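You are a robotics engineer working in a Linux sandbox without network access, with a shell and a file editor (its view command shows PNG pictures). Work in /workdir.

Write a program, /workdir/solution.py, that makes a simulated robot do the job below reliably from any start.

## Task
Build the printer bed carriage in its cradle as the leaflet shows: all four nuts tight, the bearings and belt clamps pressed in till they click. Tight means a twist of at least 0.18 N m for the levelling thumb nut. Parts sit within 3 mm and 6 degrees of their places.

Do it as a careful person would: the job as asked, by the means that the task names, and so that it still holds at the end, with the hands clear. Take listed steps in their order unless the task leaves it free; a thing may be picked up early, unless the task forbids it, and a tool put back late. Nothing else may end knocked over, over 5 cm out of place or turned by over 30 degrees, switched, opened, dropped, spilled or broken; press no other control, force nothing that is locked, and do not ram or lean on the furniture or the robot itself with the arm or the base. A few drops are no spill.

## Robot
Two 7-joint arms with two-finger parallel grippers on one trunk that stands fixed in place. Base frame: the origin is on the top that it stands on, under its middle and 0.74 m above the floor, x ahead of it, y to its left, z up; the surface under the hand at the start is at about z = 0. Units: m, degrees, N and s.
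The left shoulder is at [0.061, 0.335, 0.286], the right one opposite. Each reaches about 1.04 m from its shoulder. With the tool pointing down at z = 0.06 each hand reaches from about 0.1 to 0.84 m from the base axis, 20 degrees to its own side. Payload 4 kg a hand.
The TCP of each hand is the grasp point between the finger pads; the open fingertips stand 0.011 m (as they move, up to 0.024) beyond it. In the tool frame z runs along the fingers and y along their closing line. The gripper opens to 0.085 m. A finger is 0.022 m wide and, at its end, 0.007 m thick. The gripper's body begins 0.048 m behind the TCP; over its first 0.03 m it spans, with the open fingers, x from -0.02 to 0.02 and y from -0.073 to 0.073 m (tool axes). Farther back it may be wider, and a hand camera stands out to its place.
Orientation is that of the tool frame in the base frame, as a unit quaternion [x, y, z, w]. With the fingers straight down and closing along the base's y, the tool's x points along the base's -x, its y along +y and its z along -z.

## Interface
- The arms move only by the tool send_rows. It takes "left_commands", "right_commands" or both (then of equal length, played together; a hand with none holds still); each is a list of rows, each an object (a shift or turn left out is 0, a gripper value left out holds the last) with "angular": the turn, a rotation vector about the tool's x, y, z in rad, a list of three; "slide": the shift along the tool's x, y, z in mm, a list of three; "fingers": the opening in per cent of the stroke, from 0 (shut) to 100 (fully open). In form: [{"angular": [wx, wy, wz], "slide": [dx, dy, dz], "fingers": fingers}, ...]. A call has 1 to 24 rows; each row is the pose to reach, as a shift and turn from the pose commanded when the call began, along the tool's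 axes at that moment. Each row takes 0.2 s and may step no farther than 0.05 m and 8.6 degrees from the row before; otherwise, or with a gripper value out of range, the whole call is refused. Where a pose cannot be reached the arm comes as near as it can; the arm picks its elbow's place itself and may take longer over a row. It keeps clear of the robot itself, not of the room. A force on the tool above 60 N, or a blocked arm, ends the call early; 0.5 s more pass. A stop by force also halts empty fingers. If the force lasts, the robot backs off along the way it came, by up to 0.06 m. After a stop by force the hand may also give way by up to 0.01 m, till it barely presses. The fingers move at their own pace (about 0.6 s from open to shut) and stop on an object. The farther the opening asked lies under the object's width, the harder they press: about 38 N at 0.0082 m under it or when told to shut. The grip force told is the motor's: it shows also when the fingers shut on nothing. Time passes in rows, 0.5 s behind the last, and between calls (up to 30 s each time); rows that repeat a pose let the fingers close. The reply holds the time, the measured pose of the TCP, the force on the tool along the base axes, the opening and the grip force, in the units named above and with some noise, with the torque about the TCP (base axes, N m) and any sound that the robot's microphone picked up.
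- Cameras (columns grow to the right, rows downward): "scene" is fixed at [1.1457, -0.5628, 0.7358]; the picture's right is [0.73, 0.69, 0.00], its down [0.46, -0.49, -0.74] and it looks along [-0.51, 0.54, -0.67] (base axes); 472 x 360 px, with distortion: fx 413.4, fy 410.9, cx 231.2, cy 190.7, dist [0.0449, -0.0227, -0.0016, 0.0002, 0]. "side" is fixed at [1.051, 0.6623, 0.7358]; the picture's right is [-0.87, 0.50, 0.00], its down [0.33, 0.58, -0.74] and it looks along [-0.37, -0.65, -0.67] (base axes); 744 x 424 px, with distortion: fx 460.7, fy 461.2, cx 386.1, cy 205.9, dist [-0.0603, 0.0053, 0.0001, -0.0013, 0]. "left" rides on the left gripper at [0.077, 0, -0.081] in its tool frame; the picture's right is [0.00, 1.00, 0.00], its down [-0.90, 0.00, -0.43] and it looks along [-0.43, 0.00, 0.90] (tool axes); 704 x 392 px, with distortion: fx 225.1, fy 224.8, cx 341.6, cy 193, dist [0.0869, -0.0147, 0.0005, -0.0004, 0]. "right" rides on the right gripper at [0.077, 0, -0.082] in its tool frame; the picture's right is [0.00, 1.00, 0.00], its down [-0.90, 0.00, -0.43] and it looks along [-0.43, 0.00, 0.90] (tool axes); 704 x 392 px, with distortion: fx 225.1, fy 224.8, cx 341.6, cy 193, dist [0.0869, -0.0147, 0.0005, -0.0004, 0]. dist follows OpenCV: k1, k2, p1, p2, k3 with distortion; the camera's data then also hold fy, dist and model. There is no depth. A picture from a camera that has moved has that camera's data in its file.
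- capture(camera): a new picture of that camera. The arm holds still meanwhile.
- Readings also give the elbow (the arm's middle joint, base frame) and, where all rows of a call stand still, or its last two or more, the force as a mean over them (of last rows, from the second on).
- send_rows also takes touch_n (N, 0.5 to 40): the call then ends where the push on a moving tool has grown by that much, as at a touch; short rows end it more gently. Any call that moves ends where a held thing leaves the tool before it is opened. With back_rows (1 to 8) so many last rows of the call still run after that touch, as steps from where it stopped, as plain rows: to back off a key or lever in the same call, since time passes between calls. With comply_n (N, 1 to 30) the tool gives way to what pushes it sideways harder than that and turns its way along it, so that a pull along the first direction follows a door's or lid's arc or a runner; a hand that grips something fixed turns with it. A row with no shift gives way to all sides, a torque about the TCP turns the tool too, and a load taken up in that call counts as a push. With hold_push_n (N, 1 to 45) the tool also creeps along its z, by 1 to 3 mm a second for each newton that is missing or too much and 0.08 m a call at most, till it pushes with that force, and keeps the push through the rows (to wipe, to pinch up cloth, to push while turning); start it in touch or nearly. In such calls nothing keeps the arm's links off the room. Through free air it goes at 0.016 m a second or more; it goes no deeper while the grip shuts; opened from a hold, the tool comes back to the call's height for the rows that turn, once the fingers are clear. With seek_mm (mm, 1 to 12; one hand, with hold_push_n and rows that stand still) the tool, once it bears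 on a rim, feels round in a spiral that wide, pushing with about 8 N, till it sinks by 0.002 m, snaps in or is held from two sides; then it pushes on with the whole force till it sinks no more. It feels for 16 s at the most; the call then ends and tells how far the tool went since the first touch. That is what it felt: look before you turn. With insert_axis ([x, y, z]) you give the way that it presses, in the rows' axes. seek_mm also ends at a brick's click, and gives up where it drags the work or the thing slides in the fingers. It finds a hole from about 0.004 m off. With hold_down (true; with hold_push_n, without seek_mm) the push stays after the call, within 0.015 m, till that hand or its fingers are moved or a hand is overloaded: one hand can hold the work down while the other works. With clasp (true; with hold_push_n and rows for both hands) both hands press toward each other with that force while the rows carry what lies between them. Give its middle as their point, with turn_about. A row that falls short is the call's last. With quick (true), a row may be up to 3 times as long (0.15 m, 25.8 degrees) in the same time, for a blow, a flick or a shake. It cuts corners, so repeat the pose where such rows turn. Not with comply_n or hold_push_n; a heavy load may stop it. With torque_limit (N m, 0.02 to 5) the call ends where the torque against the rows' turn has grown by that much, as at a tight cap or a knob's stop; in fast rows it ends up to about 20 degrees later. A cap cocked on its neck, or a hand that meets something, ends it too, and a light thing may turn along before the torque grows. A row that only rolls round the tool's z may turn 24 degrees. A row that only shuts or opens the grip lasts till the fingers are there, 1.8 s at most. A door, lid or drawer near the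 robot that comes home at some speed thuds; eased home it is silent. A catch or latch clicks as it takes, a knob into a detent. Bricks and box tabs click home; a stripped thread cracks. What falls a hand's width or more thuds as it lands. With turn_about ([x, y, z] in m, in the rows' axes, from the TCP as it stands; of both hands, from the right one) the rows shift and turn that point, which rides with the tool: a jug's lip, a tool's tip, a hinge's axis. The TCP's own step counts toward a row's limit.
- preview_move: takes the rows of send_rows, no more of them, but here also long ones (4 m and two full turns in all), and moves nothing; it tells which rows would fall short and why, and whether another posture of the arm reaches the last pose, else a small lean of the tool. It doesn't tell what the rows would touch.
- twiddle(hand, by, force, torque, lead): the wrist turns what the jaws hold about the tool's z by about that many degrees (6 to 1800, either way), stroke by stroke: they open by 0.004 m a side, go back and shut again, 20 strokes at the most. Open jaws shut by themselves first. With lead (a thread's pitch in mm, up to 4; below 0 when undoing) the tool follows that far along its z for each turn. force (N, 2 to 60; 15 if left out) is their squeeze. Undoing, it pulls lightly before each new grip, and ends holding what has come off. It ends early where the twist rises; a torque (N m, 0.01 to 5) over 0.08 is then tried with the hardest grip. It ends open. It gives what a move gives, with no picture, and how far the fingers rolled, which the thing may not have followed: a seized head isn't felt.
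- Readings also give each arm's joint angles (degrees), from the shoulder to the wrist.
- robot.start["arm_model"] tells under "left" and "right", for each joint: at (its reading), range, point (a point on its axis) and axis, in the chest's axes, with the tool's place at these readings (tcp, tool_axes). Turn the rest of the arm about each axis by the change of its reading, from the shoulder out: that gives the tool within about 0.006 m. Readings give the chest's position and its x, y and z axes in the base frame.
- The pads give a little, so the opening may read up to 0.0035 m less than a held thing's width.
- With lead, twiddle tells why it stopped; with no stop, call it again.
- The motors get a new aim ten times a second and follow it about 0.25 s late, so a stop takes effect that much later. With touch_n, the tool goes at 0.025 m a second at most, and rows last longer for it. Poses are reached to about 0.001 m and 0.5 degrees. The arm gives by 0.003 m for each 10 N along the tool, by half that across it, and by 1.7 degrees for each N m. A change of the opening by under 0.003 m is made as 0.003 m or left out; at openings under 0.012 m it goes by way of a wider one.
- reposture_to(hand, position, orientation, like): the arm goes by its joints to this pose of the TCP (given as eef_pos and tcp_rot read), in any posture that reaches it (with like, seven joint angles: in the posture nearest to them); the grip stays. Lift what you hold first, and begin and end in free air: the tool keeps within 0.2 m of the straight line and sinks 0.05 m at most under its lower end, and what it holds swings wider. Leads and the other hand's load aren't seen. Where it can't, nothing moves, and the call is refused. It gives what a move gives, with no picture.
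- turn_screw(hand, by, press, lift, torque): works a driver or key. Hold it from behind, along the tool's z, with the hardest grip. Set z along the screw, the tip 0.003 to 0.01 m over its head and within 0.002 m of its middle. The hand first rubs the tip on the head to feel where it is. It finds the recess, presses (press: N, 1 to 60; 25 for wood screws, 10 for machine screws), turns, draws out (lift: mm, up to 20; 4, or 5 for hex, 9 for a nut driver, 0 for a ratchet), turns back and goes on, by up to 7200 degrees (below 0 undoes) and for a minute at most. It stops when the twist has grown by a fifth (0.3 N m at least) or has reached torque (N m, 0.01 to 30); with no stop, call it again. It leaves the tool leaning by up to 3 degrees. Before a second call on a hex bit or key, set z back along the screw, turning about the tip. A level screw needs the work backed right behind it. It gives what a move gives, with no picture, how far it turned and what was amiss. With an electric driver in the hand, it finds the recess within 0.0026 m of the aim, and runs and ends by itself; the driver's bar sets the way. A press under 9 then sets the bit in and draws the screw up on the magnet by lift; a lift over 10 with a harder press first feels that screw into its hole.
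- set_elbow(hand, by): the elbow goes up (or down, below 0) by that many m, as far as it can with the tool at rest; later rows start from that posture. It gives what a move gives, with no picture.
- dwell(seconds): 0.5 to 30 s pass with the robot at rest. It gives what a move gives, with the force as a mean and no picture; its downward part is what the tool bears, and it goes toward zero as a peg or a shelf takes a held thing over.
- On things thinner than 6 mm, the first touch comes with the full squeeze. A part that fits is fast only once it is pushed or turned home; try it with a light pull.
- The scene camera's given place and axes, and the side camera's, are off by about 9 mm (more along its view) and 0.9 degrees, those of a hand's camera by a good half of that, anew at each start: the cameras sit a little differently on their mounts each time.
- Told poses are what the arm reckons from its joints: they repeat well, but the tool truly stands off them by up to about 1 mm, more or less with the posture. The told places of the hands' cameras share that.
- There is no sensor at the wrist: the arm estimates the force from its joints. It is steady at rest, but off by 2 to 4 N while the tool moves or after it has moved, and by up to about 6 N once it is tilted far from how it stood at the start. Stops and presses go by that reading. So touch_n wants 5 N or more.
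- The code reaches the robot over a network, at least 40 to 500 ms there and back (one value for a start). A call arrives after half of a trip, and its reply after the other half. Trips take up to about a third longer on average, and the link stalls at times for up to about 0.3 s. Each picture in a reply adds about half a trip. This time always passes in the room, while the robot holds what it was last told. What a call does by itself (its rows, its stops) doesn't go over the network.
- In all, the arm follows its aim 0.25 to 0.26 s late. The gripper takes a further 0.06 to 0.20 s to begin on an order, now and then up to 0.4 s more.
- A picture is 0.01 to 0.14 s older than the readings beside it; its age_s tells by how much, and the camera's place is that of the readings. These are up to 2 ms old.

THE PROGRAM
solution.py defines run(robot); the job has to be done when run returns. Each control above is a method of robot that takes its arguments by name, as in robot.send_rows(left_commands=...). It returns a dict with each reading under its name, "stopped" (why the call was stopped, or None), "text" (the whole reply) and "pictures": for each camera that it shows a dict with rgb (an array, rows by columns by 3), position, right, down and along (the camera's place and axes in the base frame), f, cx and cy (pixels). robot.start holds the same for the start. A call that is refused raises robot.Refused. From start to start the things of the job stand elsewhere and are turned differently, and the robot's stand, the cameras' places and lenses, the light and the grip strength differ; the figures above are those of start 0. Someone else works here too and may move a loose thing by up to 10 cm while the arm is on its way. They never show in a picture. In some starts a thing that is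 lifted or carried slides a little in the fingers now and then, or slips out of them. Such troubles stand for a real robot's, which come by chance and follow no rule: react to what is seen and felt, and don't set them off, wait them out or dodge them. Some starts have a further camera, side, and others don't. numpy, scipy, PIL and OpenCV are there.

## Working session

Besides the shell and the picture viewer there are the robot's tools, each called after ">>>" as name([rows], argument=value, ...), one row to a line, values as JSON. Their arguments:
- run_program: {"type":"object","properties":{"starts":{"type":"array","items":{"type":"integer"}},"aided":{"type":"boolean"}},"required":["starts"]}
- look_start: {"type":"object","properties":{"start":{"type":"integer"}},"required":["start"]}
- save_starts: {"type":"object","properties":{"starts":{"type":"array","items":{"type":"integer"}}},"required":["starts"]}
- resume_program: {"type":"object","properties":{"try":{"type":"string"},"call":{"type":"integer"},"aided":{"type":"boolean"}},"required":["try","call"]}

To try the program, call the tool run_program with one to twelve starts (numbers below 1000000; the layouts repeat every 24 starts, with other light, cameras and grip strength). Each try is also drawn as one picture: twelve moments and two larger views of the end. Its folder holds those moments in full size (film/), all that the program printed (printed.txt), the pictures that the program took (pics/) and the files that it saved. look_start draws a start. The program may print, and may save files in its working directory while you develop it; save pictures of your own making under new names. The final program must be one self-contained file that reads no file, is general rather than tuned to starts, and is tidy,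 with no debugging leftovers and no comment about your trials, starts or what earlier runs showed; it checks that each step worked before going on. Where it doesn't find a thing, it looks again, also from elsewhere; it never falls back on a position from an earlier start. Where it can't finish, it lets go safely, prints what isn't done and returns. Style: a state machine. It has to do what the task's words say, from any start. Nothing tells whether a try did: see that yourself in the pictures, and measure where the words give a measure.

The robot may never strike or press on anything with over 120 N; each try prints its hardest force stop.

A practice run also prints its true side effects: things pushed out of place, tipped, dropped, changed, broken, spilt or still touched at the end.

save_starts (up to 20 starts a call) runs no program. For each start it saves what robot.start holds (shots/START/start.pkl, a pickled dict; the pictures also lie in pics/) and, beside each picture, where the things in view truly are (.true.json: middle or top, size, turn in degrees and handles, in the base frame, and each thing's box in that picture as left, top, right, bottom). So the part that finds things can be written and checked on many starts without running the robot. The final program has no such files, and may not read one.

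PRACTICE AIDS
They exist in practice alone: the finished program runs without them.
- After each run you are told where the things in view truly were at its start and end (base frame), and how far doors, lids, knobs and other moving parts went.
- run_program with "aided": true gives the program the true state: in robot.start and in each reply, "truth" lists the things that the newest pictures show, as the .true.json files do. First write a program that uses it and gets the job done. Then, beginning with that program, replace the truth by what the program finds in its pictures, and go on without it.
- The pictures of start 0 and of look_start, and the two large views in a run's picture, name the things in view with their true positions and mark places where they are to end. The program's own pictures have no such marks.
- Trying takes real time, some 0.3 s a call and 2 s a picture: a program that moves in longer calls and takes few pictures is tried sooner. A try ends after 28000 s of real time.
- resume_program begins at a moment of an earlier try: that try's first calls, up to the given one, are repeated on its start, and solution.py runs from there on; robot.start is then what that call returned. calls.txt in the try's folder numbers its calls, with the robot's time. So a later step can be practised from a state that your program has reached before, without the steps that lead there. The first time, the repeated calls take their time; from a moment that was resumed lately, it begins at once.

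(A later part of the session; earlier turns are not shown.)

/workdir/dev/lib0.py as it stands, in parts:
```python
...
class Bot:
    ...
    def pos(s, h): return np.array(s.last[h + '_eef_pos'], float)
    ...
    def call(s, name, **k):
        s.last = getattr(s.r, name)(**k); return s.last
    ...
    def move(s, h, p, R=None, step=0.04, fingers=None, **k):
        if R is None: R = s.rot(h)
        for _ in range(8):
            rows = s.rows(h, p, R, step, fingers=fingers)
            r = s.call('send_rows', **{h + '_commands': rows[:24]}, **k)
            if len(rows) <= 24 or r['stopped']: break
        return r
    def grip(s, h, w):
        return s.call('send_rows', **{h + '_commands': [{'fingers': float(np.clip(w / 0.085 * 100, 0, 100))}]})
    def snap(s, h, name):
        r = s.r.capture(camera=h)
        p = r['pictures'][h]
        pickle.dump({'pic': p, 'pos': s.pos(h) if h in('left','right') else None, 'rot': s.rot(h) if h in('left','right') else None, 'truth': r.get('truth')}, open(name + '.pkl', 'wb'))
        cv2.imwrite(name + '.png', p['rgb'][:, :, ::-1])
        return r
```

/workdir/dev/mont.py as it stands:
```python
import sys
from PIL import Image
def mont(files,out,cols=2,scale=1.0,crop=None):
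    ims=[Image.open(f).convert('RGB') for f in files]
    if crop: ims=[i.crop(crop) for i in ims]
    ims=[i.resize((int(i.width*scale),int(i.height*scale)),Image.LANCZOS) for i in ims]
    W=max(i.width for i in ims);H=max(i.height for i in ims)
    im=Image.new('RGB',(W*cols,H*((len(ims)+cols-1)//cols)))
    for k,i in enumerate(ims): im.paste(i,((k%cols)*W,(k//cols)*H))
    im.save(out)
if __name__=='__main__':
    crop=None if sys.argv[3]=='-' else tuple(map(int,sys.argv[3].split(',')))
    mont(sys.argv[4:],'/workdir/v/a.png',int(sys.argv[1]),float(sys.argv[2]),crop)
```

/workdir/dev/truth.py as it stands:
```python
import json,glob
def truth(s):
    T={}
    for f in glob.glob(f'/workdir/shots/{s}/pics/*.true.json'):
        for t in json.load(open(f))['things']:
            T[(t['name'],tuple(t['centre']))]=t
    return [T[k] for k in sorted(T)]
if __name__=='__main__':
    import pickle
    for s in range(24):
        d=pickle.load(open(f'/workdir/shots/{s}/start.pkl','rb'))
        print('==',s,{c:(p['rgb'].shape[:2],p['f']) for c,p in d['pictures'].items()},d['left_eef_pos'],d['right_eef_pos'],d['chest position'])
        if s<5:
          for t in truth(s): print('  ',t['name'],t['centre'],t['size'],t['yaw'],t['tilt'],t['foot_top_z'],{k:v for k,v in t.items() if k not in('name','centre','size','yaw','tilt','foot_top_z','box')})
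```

>>> run_program(starts=[0], aided=true)

```text
start 0: the program ran to its end; ended at 76 s after 65 calls; force stops 0; side effects: none; picture: runs/005_start0/film.png
truly, at the start (base frame, m): heated bed middle [0.745, -0.249, 0.017], turned 92.0 degrees; levelling spring middle [0.621, -0.111, 0.01], turned -41.0 degrees; levelling spring middle [0.575, 0.116, 0.01], turned -86.0 degrees; levelling spring middle [0.595, -0.251, 0.01], turned 16.0 degrees; levelling spring middle [0.542, -0.29, 0.01], turned -25.0 degrees; carriage plate middle [0.687, 0.358, 0.009], turned 1.0 degrees; levelling thumb nut middle [0.493, 0.234, 0.007], turned 101.0 degrees; levelling thumb nut middle [0.474, 0.076, 0.007], turned 55.0 degrees; levelling thumb nut middle [0.498, 0.39, 0.007], turned -35.0 degrees; levelling thumb nut middle [0.517, 0.164, 0.007], turned 167.0 degrees; linear bearing middle [0.472, -0.034, 0.008], turned 153.0 degrees; belt clamp middle [0.839, 0.19, 0.008], turned 72.0 degrees; linear bearing middle [0.491, -0.374, 0.008], turned 101.0 degrees; belt clamp middle [0.565, -0.025, 0.008], turned -10.0 degrees; leaflet middle [0.288, 0.066, 0.133], turned 91.0 degrees; bearing rest middle [0.505, -0.145, 0.006], turned 90.0 degrees
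truly, at the end (base frame, m): heated bed middle [0.745, -0.249, 0.017], turned 92.0 degrees; levelling spring middle [0.621, -0.111, 0.01], turned -41.0 degrees; levelling spring middle [0.575, 0.116, 0.01], turned -86.0 degrees; levelling spring middle [0.595, -0.251, 0.01], turned 16.0 degrees; levelling spring middle [0.542, -0.29, 0.01], turned -25.0 degrees; carriage plate middle [0.687, 0.358, 0.009], turned 1.0 degrees; levelling thumb nut middle [0.493, 0.234, 0.007], turned 101.0 degrees; levelling thumb nut middle [0.474, 0.076, 0.007], turned 55.0 degrees; levelling thumb nut middle [0.498, 0.39, 0.007], turned -35.0 degrees; levelling thumb nut middle [0.517, 0.164, 0.007], turned 167.0 degrees; linear bearing middle [0.472, -0.034, 0.008], turned 153.0 degrees; belt clamp middle [0.839, 0.19, 0.008], turned 72.0 degrees; linear bearing middle [0.491, -0.374, 0.008], turned 101.0 degrees; belt clamp middle [0.565, -0.025, 0.008], turned -10.0 degrees; bearing rest middle [0.505, -0.145, 0.006], turned 90.0 degrees; leaflet middle [0.285, 0.058, 0.133], turned 92.0 degrees
plate0 [-0.0489 -0.0466  0.0318] [0.1, 77.5, -34.9, 5.8, 33.0, 118.1, 176.0] None
plate1 [-0.0489 -0.0438  0.0861] [-0.6, 77.2, -35.0, 7.9, 32.7, 116.6, 175.5] None
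plate2 [ 0.0003  0.0009 -0.0003] [-30.9, 56.9, -50.4, 89.9, 66.5, 42.3, 134.3] None
plate3 [0.0003 0.0001 0.0002] [-33.6, 71.2, -50.6, 51.8, 23.6, 73.5, 91.9] None
plate4 [ 0.0007 -0.0011 -0.0002] [-3.0, 61.3, -26.1, 59.4, 44.9, 73.2, 60.6] None
nut0 [-0.0002 -0.0001 -0.001 ] [-40.4, 52.8, -55.3, 102.0, 52.7, 55.7, 142.2] None
nut1 [0.0028 0.0008 0.0006] [-55.2, 58.7, -60.3, 144.8, 141.8, 53.6, 66.2] None
cradle0 [-0.0553  0.1069  0.0101] [12.8, 77.4, -51.3, 6.3, 45.6, 112.1, 160.6] None
cradle1 [-0.0001  0.     -0.0005] [7.4, 60.6, -50.8, 66.8, 59.1, 64.0, 118.9] None
cradle2 [-0.0005  0.0003  0.0002] [-6.0, 67.2, -54.3, 50.5, 27.1, 67.6, 63.0] None
clamp0 [0.0384 0.0424 0.0369] [19.7, 84.9, -55.5, 2.1, 34.8, 108.2, 125.5] None
clamp1 [ 0.0001 -0.0001 -0.0006] [12.9, 58.7, -50.5, 88.1, 74.1, 53.0, 98.8] None
clamp2 [ 0.0007 -0.0008 -0.0005] [-8.1, 91.6, -99.8, 86.6, 92.8, 75.9, 175.8] None
clamp3 [-0.0003 -0.0005 -0.0004] [-7.3, 89.7, -96.7, 95.1, 102.9, 75.7, 145.9] None
bed0 [-0.0984 -0.0086  0.0543] [3.9, 76.1, -57.3, 6.3, 53.2, 117.1, 169.6] None
bed1 [ 0.0006  0.0006 -0.0006] [-18.6, 61.3, -56.9, 79.5, 70.4, 54.2, 126.6] None
bed2 [-0.0151  0.0156 -0.0003] [-28.5, 85.8, -97.8, 71.7, 90.3, 78.7, 175.3] None
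clamp4 [ 0.1404 -0.1989  0.0271] [-27.9, 88.2, -101.1, 77.1, 92.6, 80.3, 175.1] None
spring0 [ 0.0005 -0.0003  0.0003] [-31.3, 88.3, -96.3, 111.9, 110.6, 91.2, 100.5] None
rest0 [-0.0005  0.0007 -0.0003] [5.2, 81.1, -77.7, 57.7, 68.4, 108.8, 162.7] None
rest1 [ 0.0097  0.0126 -0.0044] [-16.3, 97.1, -112.4, 94.1, 90.9, 106.4, 175.6] None
```

```bash
cd /workdir; R=runs/005_start0; python3 dev/mont.py 2 2.0 130,20,580,350 $R/plate[2-4].png $R/cradle2.png
```

```text
(no output)
```

View /workdir/v/a.png

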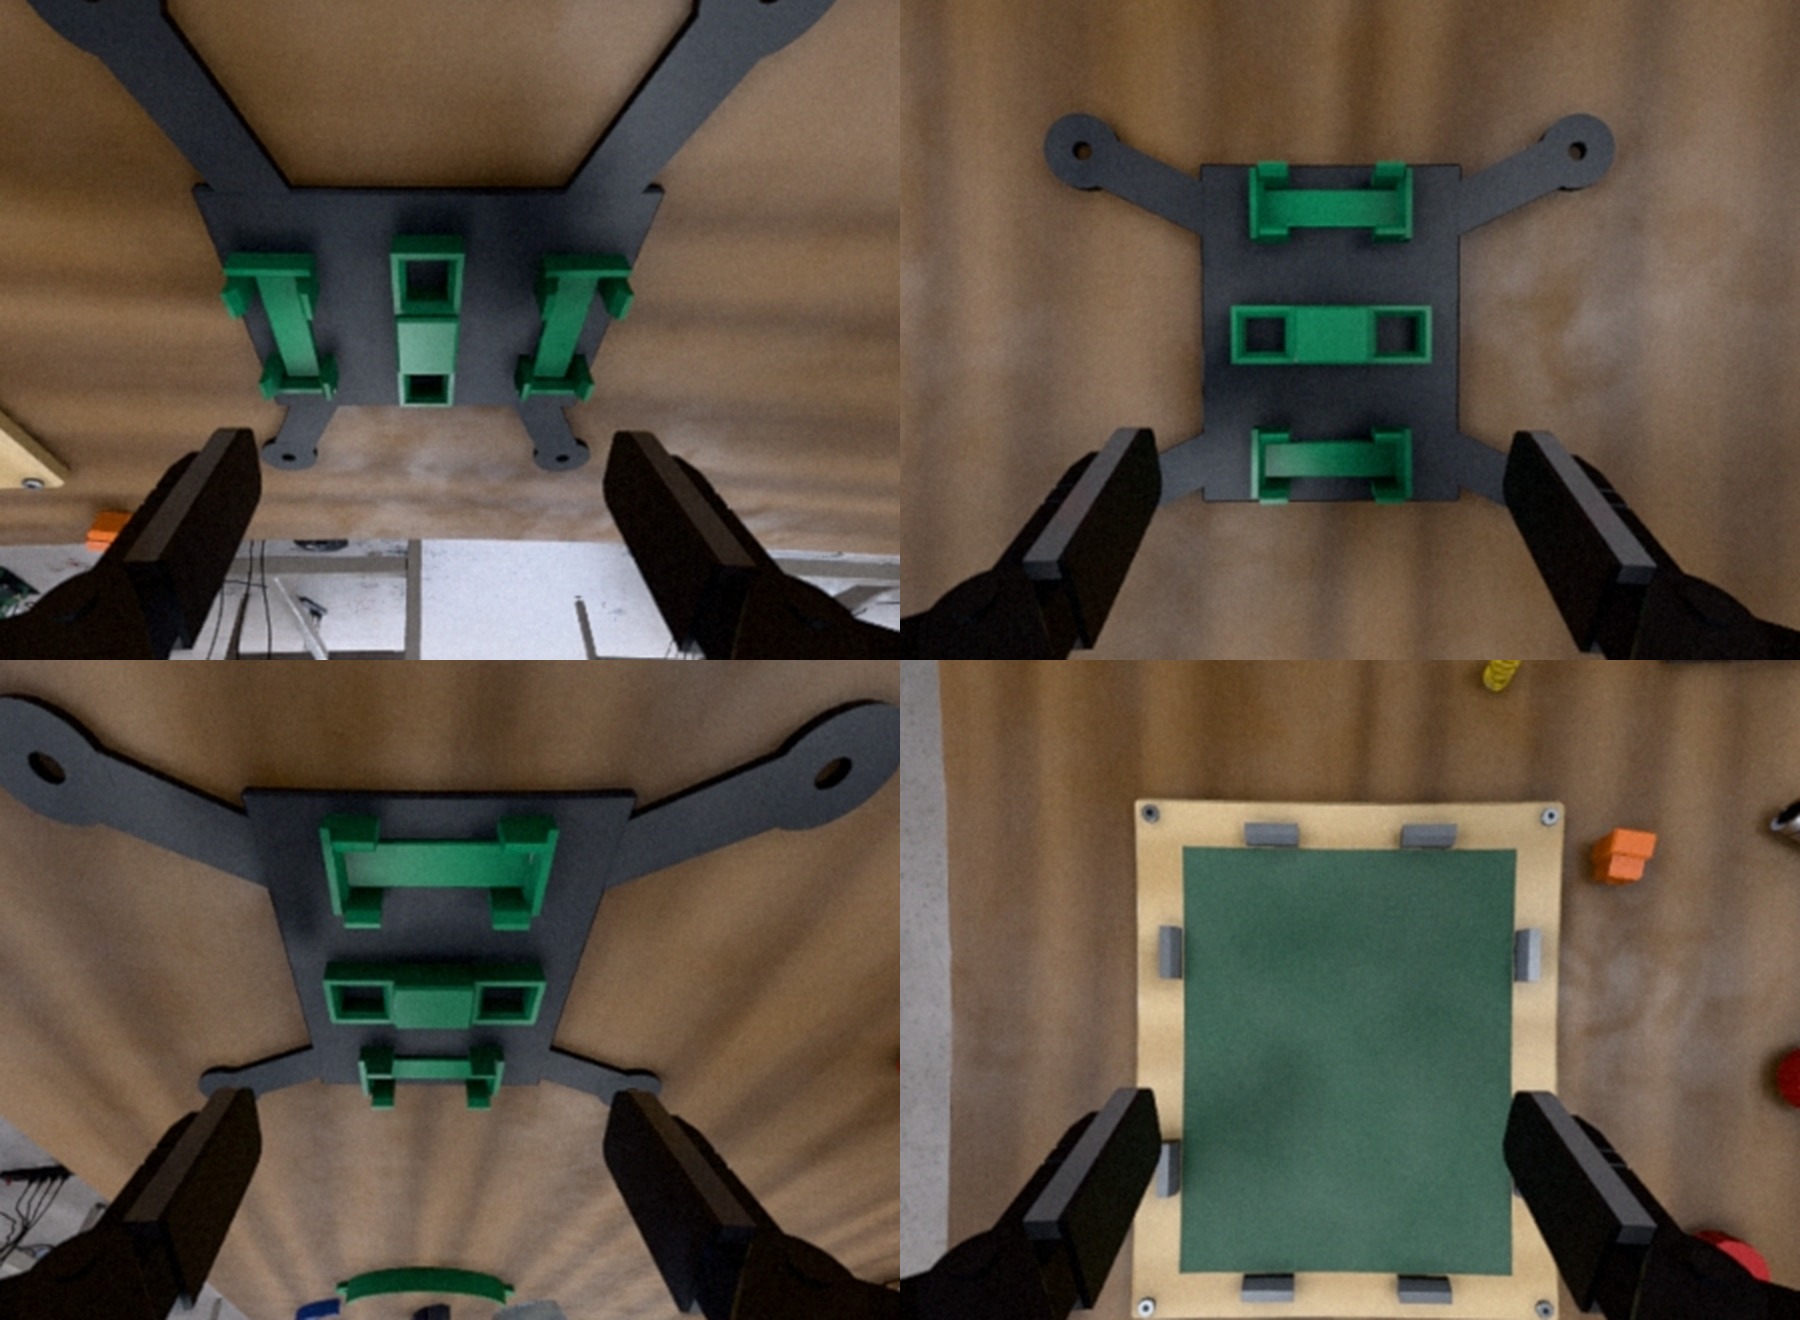

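```bash
cd /workdir; R=runs/005_start0; python3 dev/mont.py 3 3.5 262,130,422,250 $R/clamp[1-3].png $R/nut[01].png $R/spring0.png $R/bed1.png $R/rest[01].png; cp v/a.png v/b.png;  python3 dev/mont.py 2 1.2 - $R/bed[12].png $R/cradle1.png $R/rest0.png
```

```text
(no output)
```

View /workdir/v/b.png

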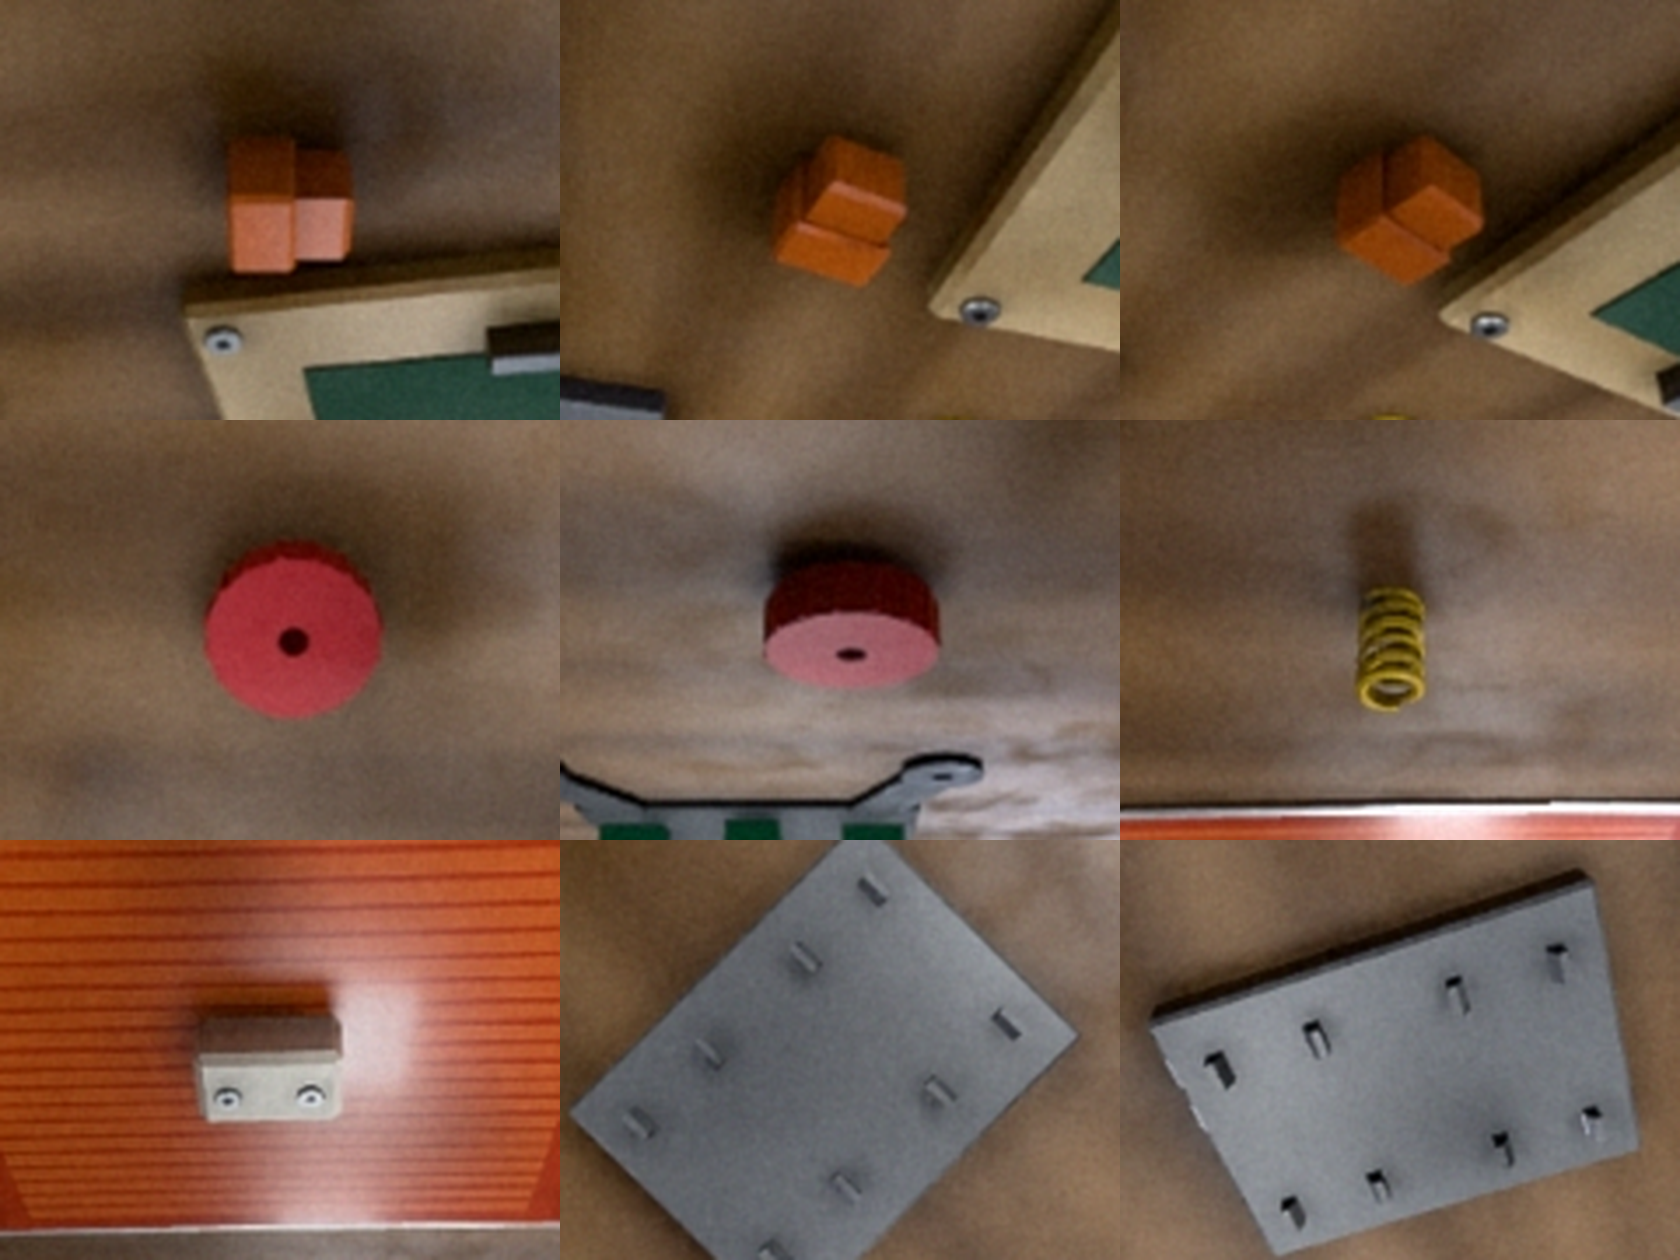

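View /workdir/v/a.png

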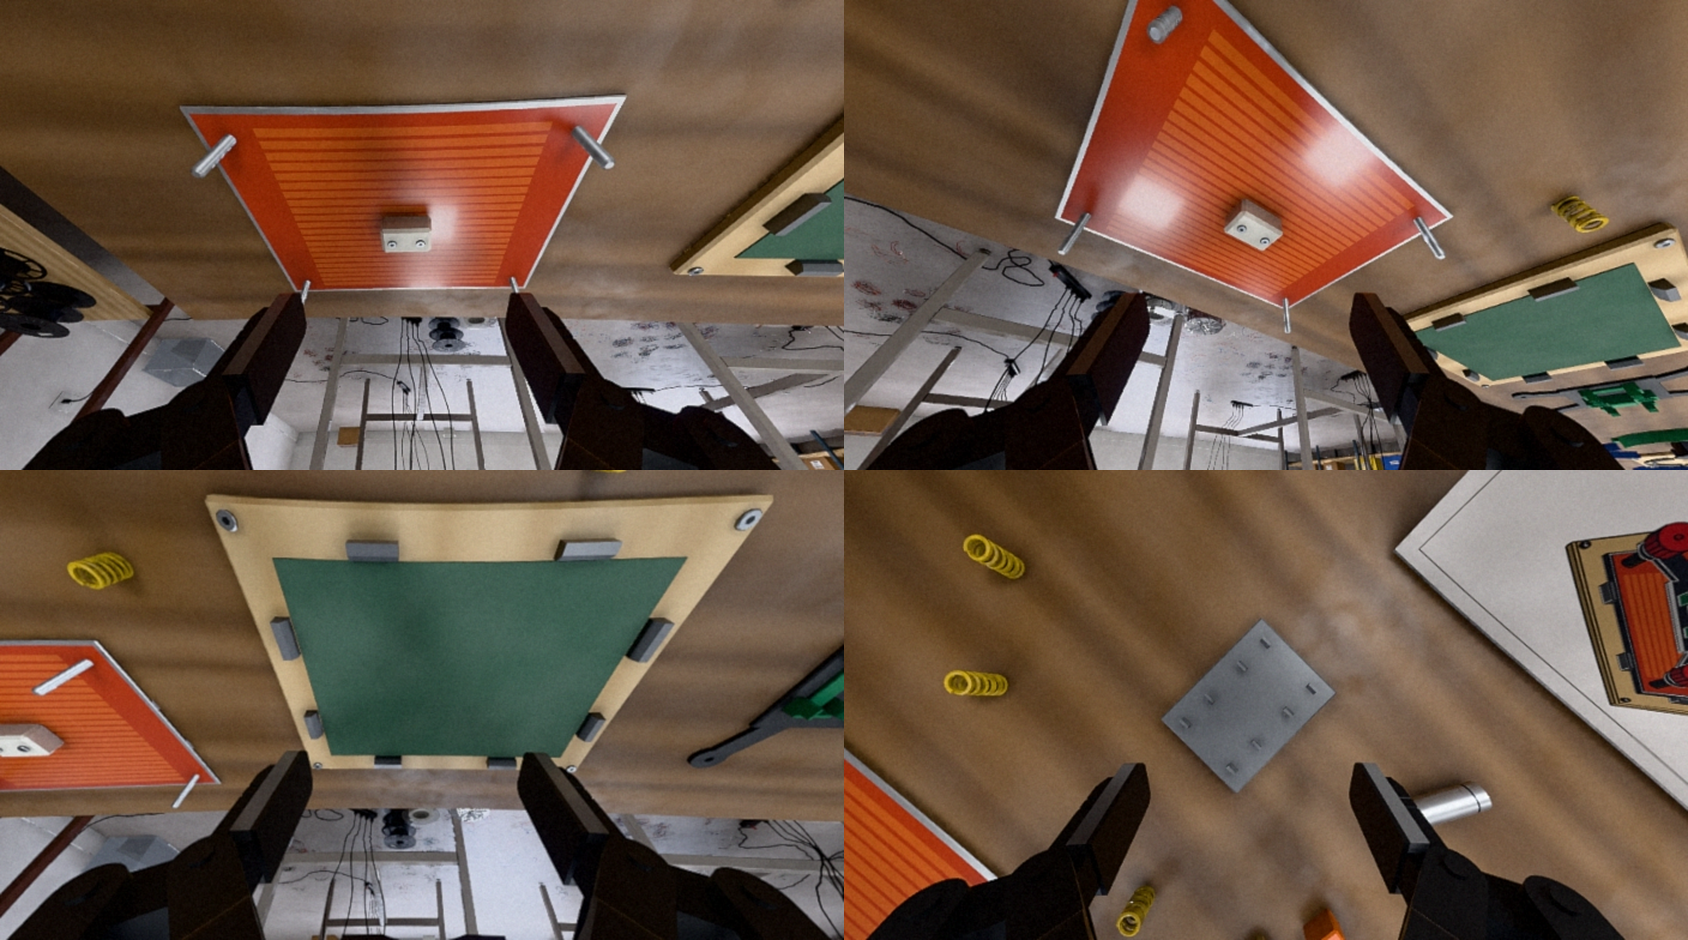

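```bash
cd /workdir/dev; cat > cam.py <<'E'
import numpy as np, cv2, pickle
class Cam:
    def __init__(s,p):
        s.rgb=p['rgb']; s.o=np.array(p['position'],float)
        R=np.array([p['right'],p['down'],p['along']],float).T
        u,_,vt=np.linalg.svd(R); s.R=u@vt
        s.K=np.array([[p['f'],0,p['cx']],[0,p.get('fy',p['f']),p['cy']],[0,0,1.]]); s.d=np.array(p.get('dist',np.zeros(5)),float)
    def proj(s,P):
        c=(np.asarray(P,float)-s.o)@s.R
        z=np.maximum(c[...,2],1e-4); x=c[...,0]/z; y=c[...,1]/z; r2=np.minimum(x*x+y*y,4.0)
        k1,k2,p1,p2,k3=s.d; f=1+r2*(k1+r2*(k2+r2*k3))
        xd=x*f+2*p1*x*y+p2*(r2+2*x*x); yd=y*f+p1*(r2+2*y*y)+2*p2*x*y
        return np.stack([s.K[0,0]*xd+s.K[0,2],s.K[1,1]*yd+s.K[1,2]],-1)
    def ray(s,uv):
        uv=np.asarray(uv,float); n=cv2.undistortPointsIter(uv.reshape(-1,1,2),s.K,s.d,None,None,(3,30,1e-9)).reshape(uv.shape)
        return np.concatenate([n,np.ones(n.shape[:-1]+(1,))],-1)@s.R.T
    def hit(s,uv,z):
        d=s.ray(uv); return s.o+d*((z-s.o[2])/d[...,2:3])
    def top(s,c,half,res,z,yaw=0):
        a=np.radians(yaw);u=np.array([np.cos(a),np.sin(a),0]);v=np.array([-u[1],u[0],0])
        gx=np.arange(-half[0],half[0]+1e-9,res);gy=np.arange(-half[1],half[1]+1e-9,res)
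        P=np.array([c[0],c[1],z])+gx[:,None,None]*u+gy[None,:,None]*v
        m=s.proj(P).astype(np.float32)
        return cv2.remap(s.rgb,m[...,0],m[...,1],cv2.INTER_CUBIC)
E
cat > crad.py <<'E'
from cam import *
from truth import truth
out={}
ims=[]
for s in range(24):
    d=pickle.load(open(f'/workdir/shots/{s}/start.pkl','rb'))
    c0=(0.62,0) if s!=7 else (0.25,-0.6)
    res=[]
    for cn in ('scene','side','left','right'):
        c=Cam(d['pictures'][cn]); im=c.top(c0,(0.36,0.7),0.002,0.01)
        f=cv2.GaussianBlur(im,(0,0),1).astype(float)
        m=((f[...,1]>f[...,0]*1.12)&(f[...,1]>f[...,2]*0.98)&(f[...,1]>25)).astype(np.uint8)
        n,l,st,ce=cv2.connectedComponentsWithStats(m)
        if n<2: continue
        k=1+np.argmin(abs(st[1:,4]-7500))
        (y,x),(w,h),a=cv2.minAreaRect(cv2.findNonZero((l==k).astype(np.uint8)))
        if a>45: a-=90;w,h=h,w
        if abs(w*2-200)<15 and abs(h*2-156)<15 or abs(h*2-200)<15 and abs(w*2-156)<15: res.append((c0[0]-0.36+x*0.002,c0[1]-0.7+y*0.002,90-a if w>h else -a))
    r=np.median(res,0); out[s]=r
    a=np.radians(r[2]);u=np.array([np.cos(a),np.sin(a)]);v=np.array([-u[1],u[0]])
    D=lambda p:[round(float(np.hypot(p[0]-0.06,p[1]-y)),3) for y in(0.33,-0.33)]
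    T=truth(s)
    far=[(t['name'][-7:],min(D(t['centre']))) for t in T if min(D(t['centre']))>0.70]
    print(s,len(res),np.round(r,3),'c',D(r[:2]),'studs',[min(D(r[:2]+i*0.085*u+j*0.063*v)) for i in(1,-1) for j in(1,-1)],far)
pickle.dump(out,open('cradles.pkl','wb'))
E
python3 crad.py
```

```text
0 4 [6.9e-01 6.6e-02 9.0e+01] c [0.683, 0.744] studs [0.594, 0.716, 0.647, 0.76] [('t clamp', 0.791)]
1 2 [ 7.2500e-01 -7.0000e-02  9.0573e+01] c [0.776, 0.714] studs [0.679, 0.793, 0.628, 0.75] [('e plate', 0.777), (' spring', 0.702)]
2 4 [6.41e-01 7.00e-02 9.00e+01] c [0.637, 0.706] studs [0.547, 0.668, 0.607, 0.717] []
3 3 [ 6.91e-01 -2.50e-02  9.00e+01] c [0.724, 0.701] studs [0.629, 0.745, 0.609, 0.728] [('ted bed', 0.703), (' spring', 0.707), ('umb nut', 0.732), ('umb nut', 0.815)]
4 2 [ 7.4600e-01 -1.8000e-02  8.9449e+01] c [0.769, 0.754] studs [0.677, 0.795, 0.663, 0.782] [('e plate', 0.724), ('ted bed', 0.725)]
5 3 [ 7.32e-01 -3.80e-02  9.00e+01] c [0.766, 0.733] studs [0.672, 0.788, 0.643, 0.764] [('ted bed', 0.707), ('bearing', 0.753)]
6 4 [7.0e-01 2.6e-02 9.0e+01] c [0.709, 0.732] studs [0.617, 0.736, 0.638, 0.753] [(' spring', 0.827), ('umb nut', 0.729)]
7 3 [ 0.302 -0.576 90.   ] c [0.938, 0.345] studs [0.241, 0.345, 0.376, 0.45] []
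8 4 [6.43e-01 1.90e-02 9.00e+01] c [0.661, 0.679] studs [0.567, 0.684, 0.583, 0.698] [('t clamp', 0.719)]
9 2 [7.220e-01 7.900e-02 9.054e+01] c [0.708, 0.778] studs [0.621, 0.743, 0.682, 0.795] [('ted bed', 0.725), ('bearing', 0.846)]
10 3 [ 6.97e-01 -8.50e-02  9.00e+01] c [0.76, 0.682] studs [0.662, 0.774, 0.596, 0.718] [('t clamp', 0.728), (' spring', 0.756), ('bearing', 0.737)]
11 4 [6.85e-01 7.30e-02 9.00e+01] c [0.676, 0.744] studs [0.588, 0.71, 0.646, 0.758] [('ted bed', 0.721), (' spring', 0.744), ('umb nut', 0.707), ('umb nut', 0.77)]
12 4 [ 0.694  0.121 90.   ] c [0.668, 0.779] studs [0.585, 0.708, 0.642, 0.757] [(' spring', 0.736)]
13 4 [ 6.9e-01 -7.9e-02  9.0e+01] c [0.752, 0.679] studs [0.653, 0.765, 0.591, 0.713] [('e plate', 0.709), (' spring', 0.793)]
14 4 [ 6.87e-01 -2.90e-02  9.00e+01] c [0.722, 0.696] studs [0.627, 0.742, 0.604, 0.723] [('e plate', 0.707)]
15 4 [7.0e-01 1.6e-02 9.0e+01] c [0.712, 0.727] studs [0.62, 0.739, 0.633, 0.749] [('ted bed', 0.711), (' spring', 0.712), ('bearing', 0.721)]
16 4 [ 6.36e-01 -3.50e-02  9.00e+01] c [0.682, 0.648] studs [0.585, 0.698, 0.555, 0.673] [(' spring', 0.748)]
17 4 [ 0.635 -0.134 90.   ] c [0.739, 0.607] studs [0.584, 0.697, 0.524, 0.648] [('bearing', 0.726)]
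18 3 [7.39e-01 1.80e-02 9.00e+01] c [0.747, 0.763] studs [0.657, 0.776, 0.67, 0.787] [('e plate', 0.711)]
19 2 [ 6.9200e-01 -7.9000e-02  8.9403e+01] c [0.752, 0.68] studs [0.655, 0.767, 0.592, 0.713] [('e plate', 0.712), ('ted bed', 0.709)]
20 4 [ 6.4e-01 -3.3e-02  9.0e+01] c [0.684, 0.652] studs [0.587, 0.7, 0.559, 0.677] []
21 3 [6.88e-01 2.00e-02 9.00e+01] c [0.7, 0.719] studs [0.608, 0.727, 0.624, 0.74] [('e plate', 0.702), ('bearing', 0.778)]
22 4 [6.38e-01 2.00e-02 9.00e+01] c [0.655, 0.675] studs [0.562, 0.679, 0.579, 0.693] []
23 4 [ 6.38e-01 -3.10e-02  9.00e+01] c [0.681, 0.651] studs [0.584, 0.698, 0.558, 0.676] [(' spring', 0.74)]
```

```bash
cd /workdir
cat > dev/kin.py <<'E'
import numpy as np
from scipy.spatial.transform import Rotation as Rot
UP = np.array([0.0, 0.0, 1.0])

def turn(axis, angle):
    """Rotation matrix about a unit axis, angle in radians."""
    x, y, z = axis
    k = np.array([[0, -z, y], [z, 0, -x], [-y, x, 0]])
    return np.eye(3) + np.sin(angle) * k + (1 - np.cos(angle)) * (k @ k)

def rz(a): return turn((0, 0, 1), a)
def ry(a): return turn((0, 1, 0), a)
def rx(a): return turn((1, 0, 0), a)

def tool_rot(heading, lean):
    """Tool axes with the camera on the side of `heading` and the fingers leaning that way (radians)."""
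    return rz(heading) @ ry(-lean) @ np.diag([1.0, -1.0, -1.0])

class Kinematics:
    def __init__(self, model, chest, chest_axes):
        frame = np.array(chest_axes, float).T
        self.points = np.array(model['point']) @ frame.T + chest
        self.axes = np.array(model['axis']) @ frame.T
        self.axes /= np.linalg.norm(self.axes, axis=1, keepdims=True)
        self.at = np.radians(model['at'])
        self.limits = np.radians(model['range'])
        self.tcp = frame @ model['tcp'] + chest
        self.tool = Rot.from_matrix(frame @ np.array(model['tool_axes']).T).as_matrix()
        self.points, self.axes, self.tcp, self.tool = self.forward(np.zeros(7))
        self.at = np.zeros(7)
        self.sign = np.sign(self.axes[:, 2] + self.axes[:, 1])
        self.shoulder = np.array([*self.points[0, :2], self.points[1, 2]])
        self.upper = self.points[3, 2] - self.points[1, 2]
        self.fore = self.points[5, 2] - self.points[3, 2]
        self.hand = self.tcp[2] - self.points[5, 2]
        self.offset = self.points[5, 1] - self.points[0, 1]

    def forward(self, q):
        rot, shift = np.eye(3), np.zeros(3)
        points, axes = [], []
        for point, axis, angle in zip(self.points, self.axes, q - self.at):
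            points.append(rot @ point + shift)
            axes.append(rot @ axis)
            step = turn(axis, angle)
            shift = shift + rot @ (point - step @ point)
            rot = rot @ step
        return np.array(points), np.array(axes), rot @ self.tcp + shift, rot @ self.tool

    def inverse(self, pos, rot):
        """Elbow-up joint angles for a tool pose, or None when it is out of reach."""
        wrist = pos - self.hand * rot[:, 2] - self.shoulder
        flat = np.hypot(wrist[0], wrist[1])
        if flat < 0.12:
            return None
        swing = np.arctan2(wrist[1], wrist[0]) - np.arcsin(self.offset / flat)
        out = np.sqrt(flat ** 2 - self.offset ** 2)
        cos = (out ** 2 + wrist[2] ** 2 - self.upper ** 2 - self.fore ** 2) / (2 * self.upper * self.fore)
        if abs(cos) > 1:
            return None
        elbow = np.arccos(cos)
        lift = np.arctan2(out, wrist[2]) - np.arctan2(self.fore * np.sin(elbow), self.upper + self.fore * cos)
        m = (rz(swing) @ ry(lift + elbow)).T @ rot @ self.tool.T
        q = [swing, lift, 0.0, elbow, np.arctan2(m[1, 2], m[0, 2]), np.arccos(np.clip(m[2, 2], -1, 1)),
             np.arctan2(m[2, 1], -m[2, 0])]
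        return np.array(q) * self.sign
E
cd dev; python3 -c "
from kin import *
import pickle
np.set_printoptions(precision=4,suppress=True)
for s in (0,7):
  d=pickle.load(open(f'/workdir/shots/{s}/start.pkl','rb'))
  for h in('left','right'):
    k=Kinematics(d['arm_model'][h],np.array(d['chest position']),d['chest axes'])
    if s==0: print(k.points,k.axes,k.tcp,k.tool,k.sign,k.shoulder,k.upper,k.fore,k.hand,k.offset,sep='\n')
    p=np.array([0.7,0.0,0.05]);R=tool_rot(0.2,0.4);q=k.inverse(p,R);f=k.forward(q);print(np.degrees(q),f[2]-p,np.abs(f[3]-R).max())
"
```

```text
[[0.06   0.3301 0.1575]
 [0.06   0.3354 0.2858]
 [0.06   0.3418 0.4962]
 [0.06   0.3354 0.7066]
 [0.06   0.3291 0.915 ]
 [0.0599 0.3289 1.0209]
 [0.0599 0.3288 1.1884]]
[[ 0.      0.     -1.    ]
 [ 0.0001  1.      0.    ]
 [ 0.0001 -0.0001  1.    ]
 [ 0.0001  1.      0.    ]
 [ 0.      0.      1.    ]
 [ 0.0001  1.     -0.    ]
 [ 0.     -0.      1.    ]]
[0.0598 0.3288 1.3304]
[[-1. -0.  0.]
 [ 0. -1. -0.]
 [ 0. -0.  1.]]
[-1.  1.  1.  1.  1.  1.  1.]
[0.06   0.3301 0.2858]
0.4207591729773876
0.3143674651211773
0.3095000184604184
-0.0011676118855897255
[ 34.0445  59.5123   0.      61.9768  23.3709  44.4518 -60.2926] [-0.     -0.0001 -0.    ] 0.00016453928559298503
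[[ 0.0598 -0.3299  0.1575]
 [ 0.0598 -0.3352  0.2858]
 [ 0.0598 -0.3416  0.4962]
 [ 0.0597 -0.3354  0.7066]
 [ 0.0597 -0.3289  0.915 ]
 [ 0.0597 -0.3288  1.021 ]
 [ 0.0598 -0.3286  1.1885]]
[[ 0.      0.      1.    ]
 [ 0.0002  1.      0.    ]
 [ 0.      0.     -1.    ]
 [ 0.0001  1.      0.0001]
 [-0.      0.0001 -1.    ]
 [ 0.0002  1.      0.0001]
 [ 0.0001  0.     -1.    ]]
[ 0.0598 -0.3286  1.3305]
[[-1.     -0.0002 -0.0001]
 [ 0.0002 -1.     -0.    ]
 [-0.0001 -0.      1.    ]]
[ 1.  1. -1.  1. -1.  1. -1.]
[ 0.0598 -0.3299  0.2858]
0.4207955371168926
0.3143871108144676
0.309500244107932
0.0011216761504360684
[ 30.2682  56.3292  -0.      69.4992  13.2967  33.0702 -28.6328] [-0.0002  0.      0.    ] 0.00034791020040769727
[ 34.0208  59.4871   0.      62.0232  23.3713  44.4247 -60.2812] [-0.0001 -0.0001 -0.0001] 0.0001657758205591553
[ 30.2855  56.3196  -0.      69.4895  13.3146  33.0859 -28.6446] [-0.0002  0.     -0.0001] 6.219136200638631e-05
```

```bash
cd /workdir; cat dev/kin.py dev/lib0.py > dev/lib1.py; cat >> dev/lib1.py <<'E'
import time
D=np.radians
CAM=np.array([0.077,0,-0.081]); LOOK=np.array([-0.43,0,0.903])
class Bot2(Bot):
    def __init__(s,robot):
        Bot.__init__(s,robot)
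        st=robot.start
        if 'arm_model' in st:
            s.k={h:Kinematics(st['arm_model'][h],np.array(st['chest position']),st['chest axes']) for h in('left','right')}
    def q(s,h): return np.array(s.last[h+'_joint angles'])
    def jump(s,h,p,R):
        q=s.k[h].inverse(np.array(p,float),R)
        if q is None: print('unreachable',p); return False
        t=s.last['clock']
        try: s.call('reposture_to',hand=h,position=list(map(float,p)),orientation=list(Rot.from_matrix(R).as_quat()),like=list(np.degrees(q)))
        except s.r.Refused as e: print('refused',e); return False
        print('jump %.1fs'%(s.last['clock']-t),np.round(s.q(h)-np.degrees(q),1),np.round((s.pos(h)-p)*1000,1),np.round(np.degrees(q)),s.last['stopped'])
        return True
    def view(s,h,name,target,heading,lean,dist,roll=0):
        R=tool_rot(D(heading),D(lean))
        p=np.array(target)-dist*(R@LOOK)-R@CAM
        if s.jump(h,p,R@rz(D(roll))):
            s.call('dwell',seconds=0.5); s.snap(h,name)
E
cat dev/lib1.py > solution.py; cat >> solution.py <<'E'
def run(robot):
    b = Bot2(robot)
    h='left'
    C=[0.69,0.066,0.01]
    b.view(h,'c0',C,-20,25,0.25)
    print(b.last['text'])
    b.view(h,'c1',C,-20,25,0.25,60)
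    b.view(h,'c2',C,-20,25,0.25,-60)
    b.view(h,'c3',C,-20,25,0.25,150)
    b.view(h,'c4',C,0,25,0.17)
    b.view(h,'c5',C,-60,25,0.2)
    b.view(h,'c6',C,30,45,0.2)
    b.view(h,'c7',C,-20,5,0.2)
    b.view(h,'c8',C,-150,-10,0.22)
    P=[0.687,0.358,0.01]
    b.view(h,'p0',P,0,25,0.15)
    b.view(h,'p1',P,0,55,0.16)
    b.view(h,'p2',P,60,50,0.16)
    b.view(h,'p3',P,-80,50,0.16)
    b.view(h,'p4',P,-90,-10,0.15)
    N=[0.498,0.39,0.007]
    b.view(h,'n0',N,0,-30,0.16)
    b.view(h,'k0',[0.839,0.19,0.008],-10,30,0.14)
    b.view(h,'k1',[0.839,0.19,0.008],-20,55,0.15)
    b.view(h,'k2',[0.565,-0.025,0.008],-10,25,0.135)
    b.view(h,'k3',[0.565,-0.025,0.008],-100,0,0.135)
    b.view(h,'k4',[0.565,-0.025,0.008],-100,-25,0.14)
    b.view(h,'r0',[0.505,-0.145,0.01],-45,25,0.15)
    # drift test
    b.jump(h,[0.6,0.3,0.12],tool_rot(0,0.3))
    for p,hd in (([0.7,0.05,0.1],-0.3),([0.5,0.3,0.1],0.8),([0.7,0.45,0.1],-0.8),([0.6,0.3,0.12],0)):
        b.move(h,p,tool_rot(hd,0.3)); print(b.q(h),b.last[h+'_elbow'])
    for w in (0.085,0.05,0.03,0.015,0.0):
        b.grip(h,w); b.call('dwell',seconds=0.5); print(w,b.last[h+'_width'],b.last['clock']); b.snap(h,'f%d'%(w*1000))
    b.snap('side','side0'); b.snap('scene','scene0')
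    b.jump(h,[0.5,0.4,0.25],tool_rot(0,0))
    h='right'
    B=[0.745,-0.249,0.01]
    b.view(h,'b0',B,0,25,0.2)
    b.view(h,'b1',B,0,55,0.2)
    b.view(h,'b2',B,60,45,0.2)
    b.view(h,'b3',B,-60,45,0.2)
    b.view(h,'b4',[0.68,-0.17,0.02],0,0,0.15)
    b.view(h,'d0',C,30,25,0.25)
    b.view(h,'d1',C,30,25,0.25,70)
    b.view(h,'d2',C,30,25,0.25,-70)
    b.view(h,'d3',C,0,45,0.2)
E
```

```text
(no output)
```

>>> run_program(starts=[0], aided=true)

```text
start 0: the program ran to its end; ended at 281 s after 113 calls; force stops 3, the hardest at 61 N; side effects: none; picture: runs/006_start0/film.png
truly, at the start (base frame, m): heated bed middle [0.745, -0.249, 0.017], turned 92.0 degrees; levelling spring middle [0.621, -0.111, 0.01], turned -41.0 degrees; levelling spring middle [0.575, 0.116, 0.01], turned -86.0 degrees; levelling spring middle [0.595, -0.251, 0.01], turned 16.0 degrees; levelling spring middle [0.542, -0.29, 0.01], turned -25.0 degrees; carriage plate middle [0.687, 0.358, 0.009], turned 1.0 degrees; levelling thumb nut middle [0.493, 0.234, 0.007], turned 101.0 degrees; levelling thumb nut middle [0.474, 0.076, 0.007], turned 55.0 degrees; levelling thumb nut middle [0.498, 0.39, 0.007], turned -35.0 degrees; levelling thumb nut middle [0.517, 0.164, 0.007], turned 167.0 degrees; linear bearing middle [0.472, -0.034, 0.008], turned 153.0 degrees; belt clamp middle [0.839, 0.19, 0.008], turned 72.0 degrees; linear bearing middle [0.491, -0.374, 0.008], turned 101.0 degrees; belt clamp middle [0.565, -0.025, 0.008], turned -10.0 degrees; leaflet middle [0.288, 0.066, 0.133], turned 91.0 degrees; bearing rest middle [0.505, -0.145, 0.006], turned 90.0 degrees
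truly, at the end (base frame, m): heated bed middle [0.745, -0.249, 0.017], turned 92.0 degrees; levelling spring middle [0.621, -0.111, 0.01], turned -41.0 degrees; levelling spring middle [0.575, 0.116, 0.01], turned -86.0 degrees; levelling spring middle [0.595, -0.251, 0.01], turned 16.0 degrees; levelling spring middle [0.542, -0.29, 0.01], turned -25.0 degrees; carriage plate middle [0.654, 0.298, 0.009], turned -26.0 degrees; levelling thumb nut middle [0.481, 0.235, 0.007], turned 116.0 degrees; levelling thumb nut middle [0.474, 0.076, 0.007], turned 55.0 degrees; levelling thumb nut middle [0.484, 0.435, 0.007], turned 22.0 degrees; levelling thumb nut middle [0.511, 0.158, 0.007], turned 158.0 degrees; linear bearing middle [0.472, -0.034, 0.008], turned 153.0 degrees; belt clamp middle [0.839, 0.19, 0.008], turned 72.0 degrees; linear bearing middle [0.491, -0.374, 0.008], turned 101.0 degrees; belt clamp middle [0.565, -0.025, 0.008], turned -10.0 degrees; bearing rest middle [0.505, -0.145, 0.006], turned 90.0 degrees; small stock carton middle [0.26, 0.47, 0.045], turned 90.0 degrees
 -158.1    5.   185.8] [187.3 174.  -11.3] [ 43.  46.   0. 101.  49.  18. -79.] stopped (left hand): the force on the tool passed its limit at 61 N (the readings are from after the stop); the commanded pose is now the measured one
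jump 2.3s [-18.7  -1.9   8.6  26.2 -94.4 -39.7  33.9] [149.9 159.6 -24.2] [33. 55.  0. 68. -0. 57. 67.] stopped (left hand): the arm was blocked (hand on something outside); the commanded pose is now the measured one
jump 2.1s [ -28.8  -15.     9.9   50.5 -104.7  -68.5   43.5] [151.9 180.7 -31.8] [45. 68.  0. 42. 20. 85. 50.] stopped (left hand): the force on the tool passed its limit at 60 N (the readings are from after the stop); the commanded pose is now the measured one
jump 2.6s [-23.5   6.1   8.3  -4.8 -65.8   4.6  75.3] [180.3 193.1 -27.3] [47. 45.  0. 98.  5. 12. -7.] stopped (left hand): the force on the tool passed its limit at 60 N (the readings are from after the stop); the commanded pose is now the measured one
jump 4.6s [-0.4 -0.1 -0.2  0.2 -0.3 -0.3  0.6] [-0.1  0.   0.4] [  4.  33.   0. 102.   2.  28.  -6.] None
[ 24.2  52.5  -1.   65.4   4.9  45.5 -10.8] [0.367, 0.1979, 0.5421]
[ 33.5  31.   28.  116.6  -1.3  25.3 -54.9] [0.2461, 0.2141, 0.6448]
[-31.   55.4 -29.5  66.   11.7  54.2  54.9] [0.352, 0.513, 0.5281]
[  3.7  32.8   0.3 102.3   1.3  27.7  -5.1] [0.288, 0.3209, 0.639]
0.085 0.0852 185.9
0.05 0.0504 188.2
0.03 0.0305 190.3
0.015 0.0151 192.4
0.0 0.0 194.5
jump 3.1s [-0.  -0.2  0.   0.4 -0.  -0.4 -0.1] [ 0.   0.  -0.3] [-9. 21.  0. 91.  0. 68.  9.] None
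jump 8.2s [ 0.1  0.   0.   0.   0.5  0.  -0.4] [ 0.1 -0.1  0.2] [  9.  43.  -0.  88.   9.  24. -16.] None
jump 8.3s [-13.3   2.2 -18.7  -0.6  -8.7   4.5  18.3] [-0.4 -0.5 -0.2] [  13.   49.   -0.  122.  166.   47. -177.] None
jump 14.9s [ 0.   0.1 -0.1 -0.3  0.5  0.1 -0.5] [ 0.   0.1 -0.6] [-17.  55.  -0.  80. -61.  52. 119.] None
jump 12.6s [ 0.4 -0.1  1.1 -0.1 -1.1 -0.5  0.8] [ 0.4 -0.5  0. ] [  31.   62.   -0.   61.   50.   67. -116.] None
jump 5.9s [-0.5  0.1 -1.2 -0.   1.3  0.1 -0.9] [ 0.2 -0.4 -0.3] [ 15.  56.  -0.  61.  -0.  64. -15.] None
jump 2.2s [-0.3  0.1 -0.8 -0.3  1.1  0.5 -0.9] [-0.1 -0.   0.2] [33. 46. -0. 72.  2. 38. -4.] None
jump 4.4s [ 0.7  0.   1.5 -0.2 -1.9  0.4  1.6] [ 0.3 -0.5  0.3] [ 33.  46.  -0.  72.   2.  38. -74.] None
jump 7.8s [-0.6 -0.1 -1.2  0.2  1.3 -0.3 -1.2] [-0.1 -0.1  0.1] [33. 46. -0. 72.  2. 38. 66.] None
jump 10.0s [ 0.7 -0.   1.1 -0.4 -2.  -0.6  1.3] [-0.2  0.5 -0.2] [  49.   51.   -0.   90.   81.   32. -118.] None
```

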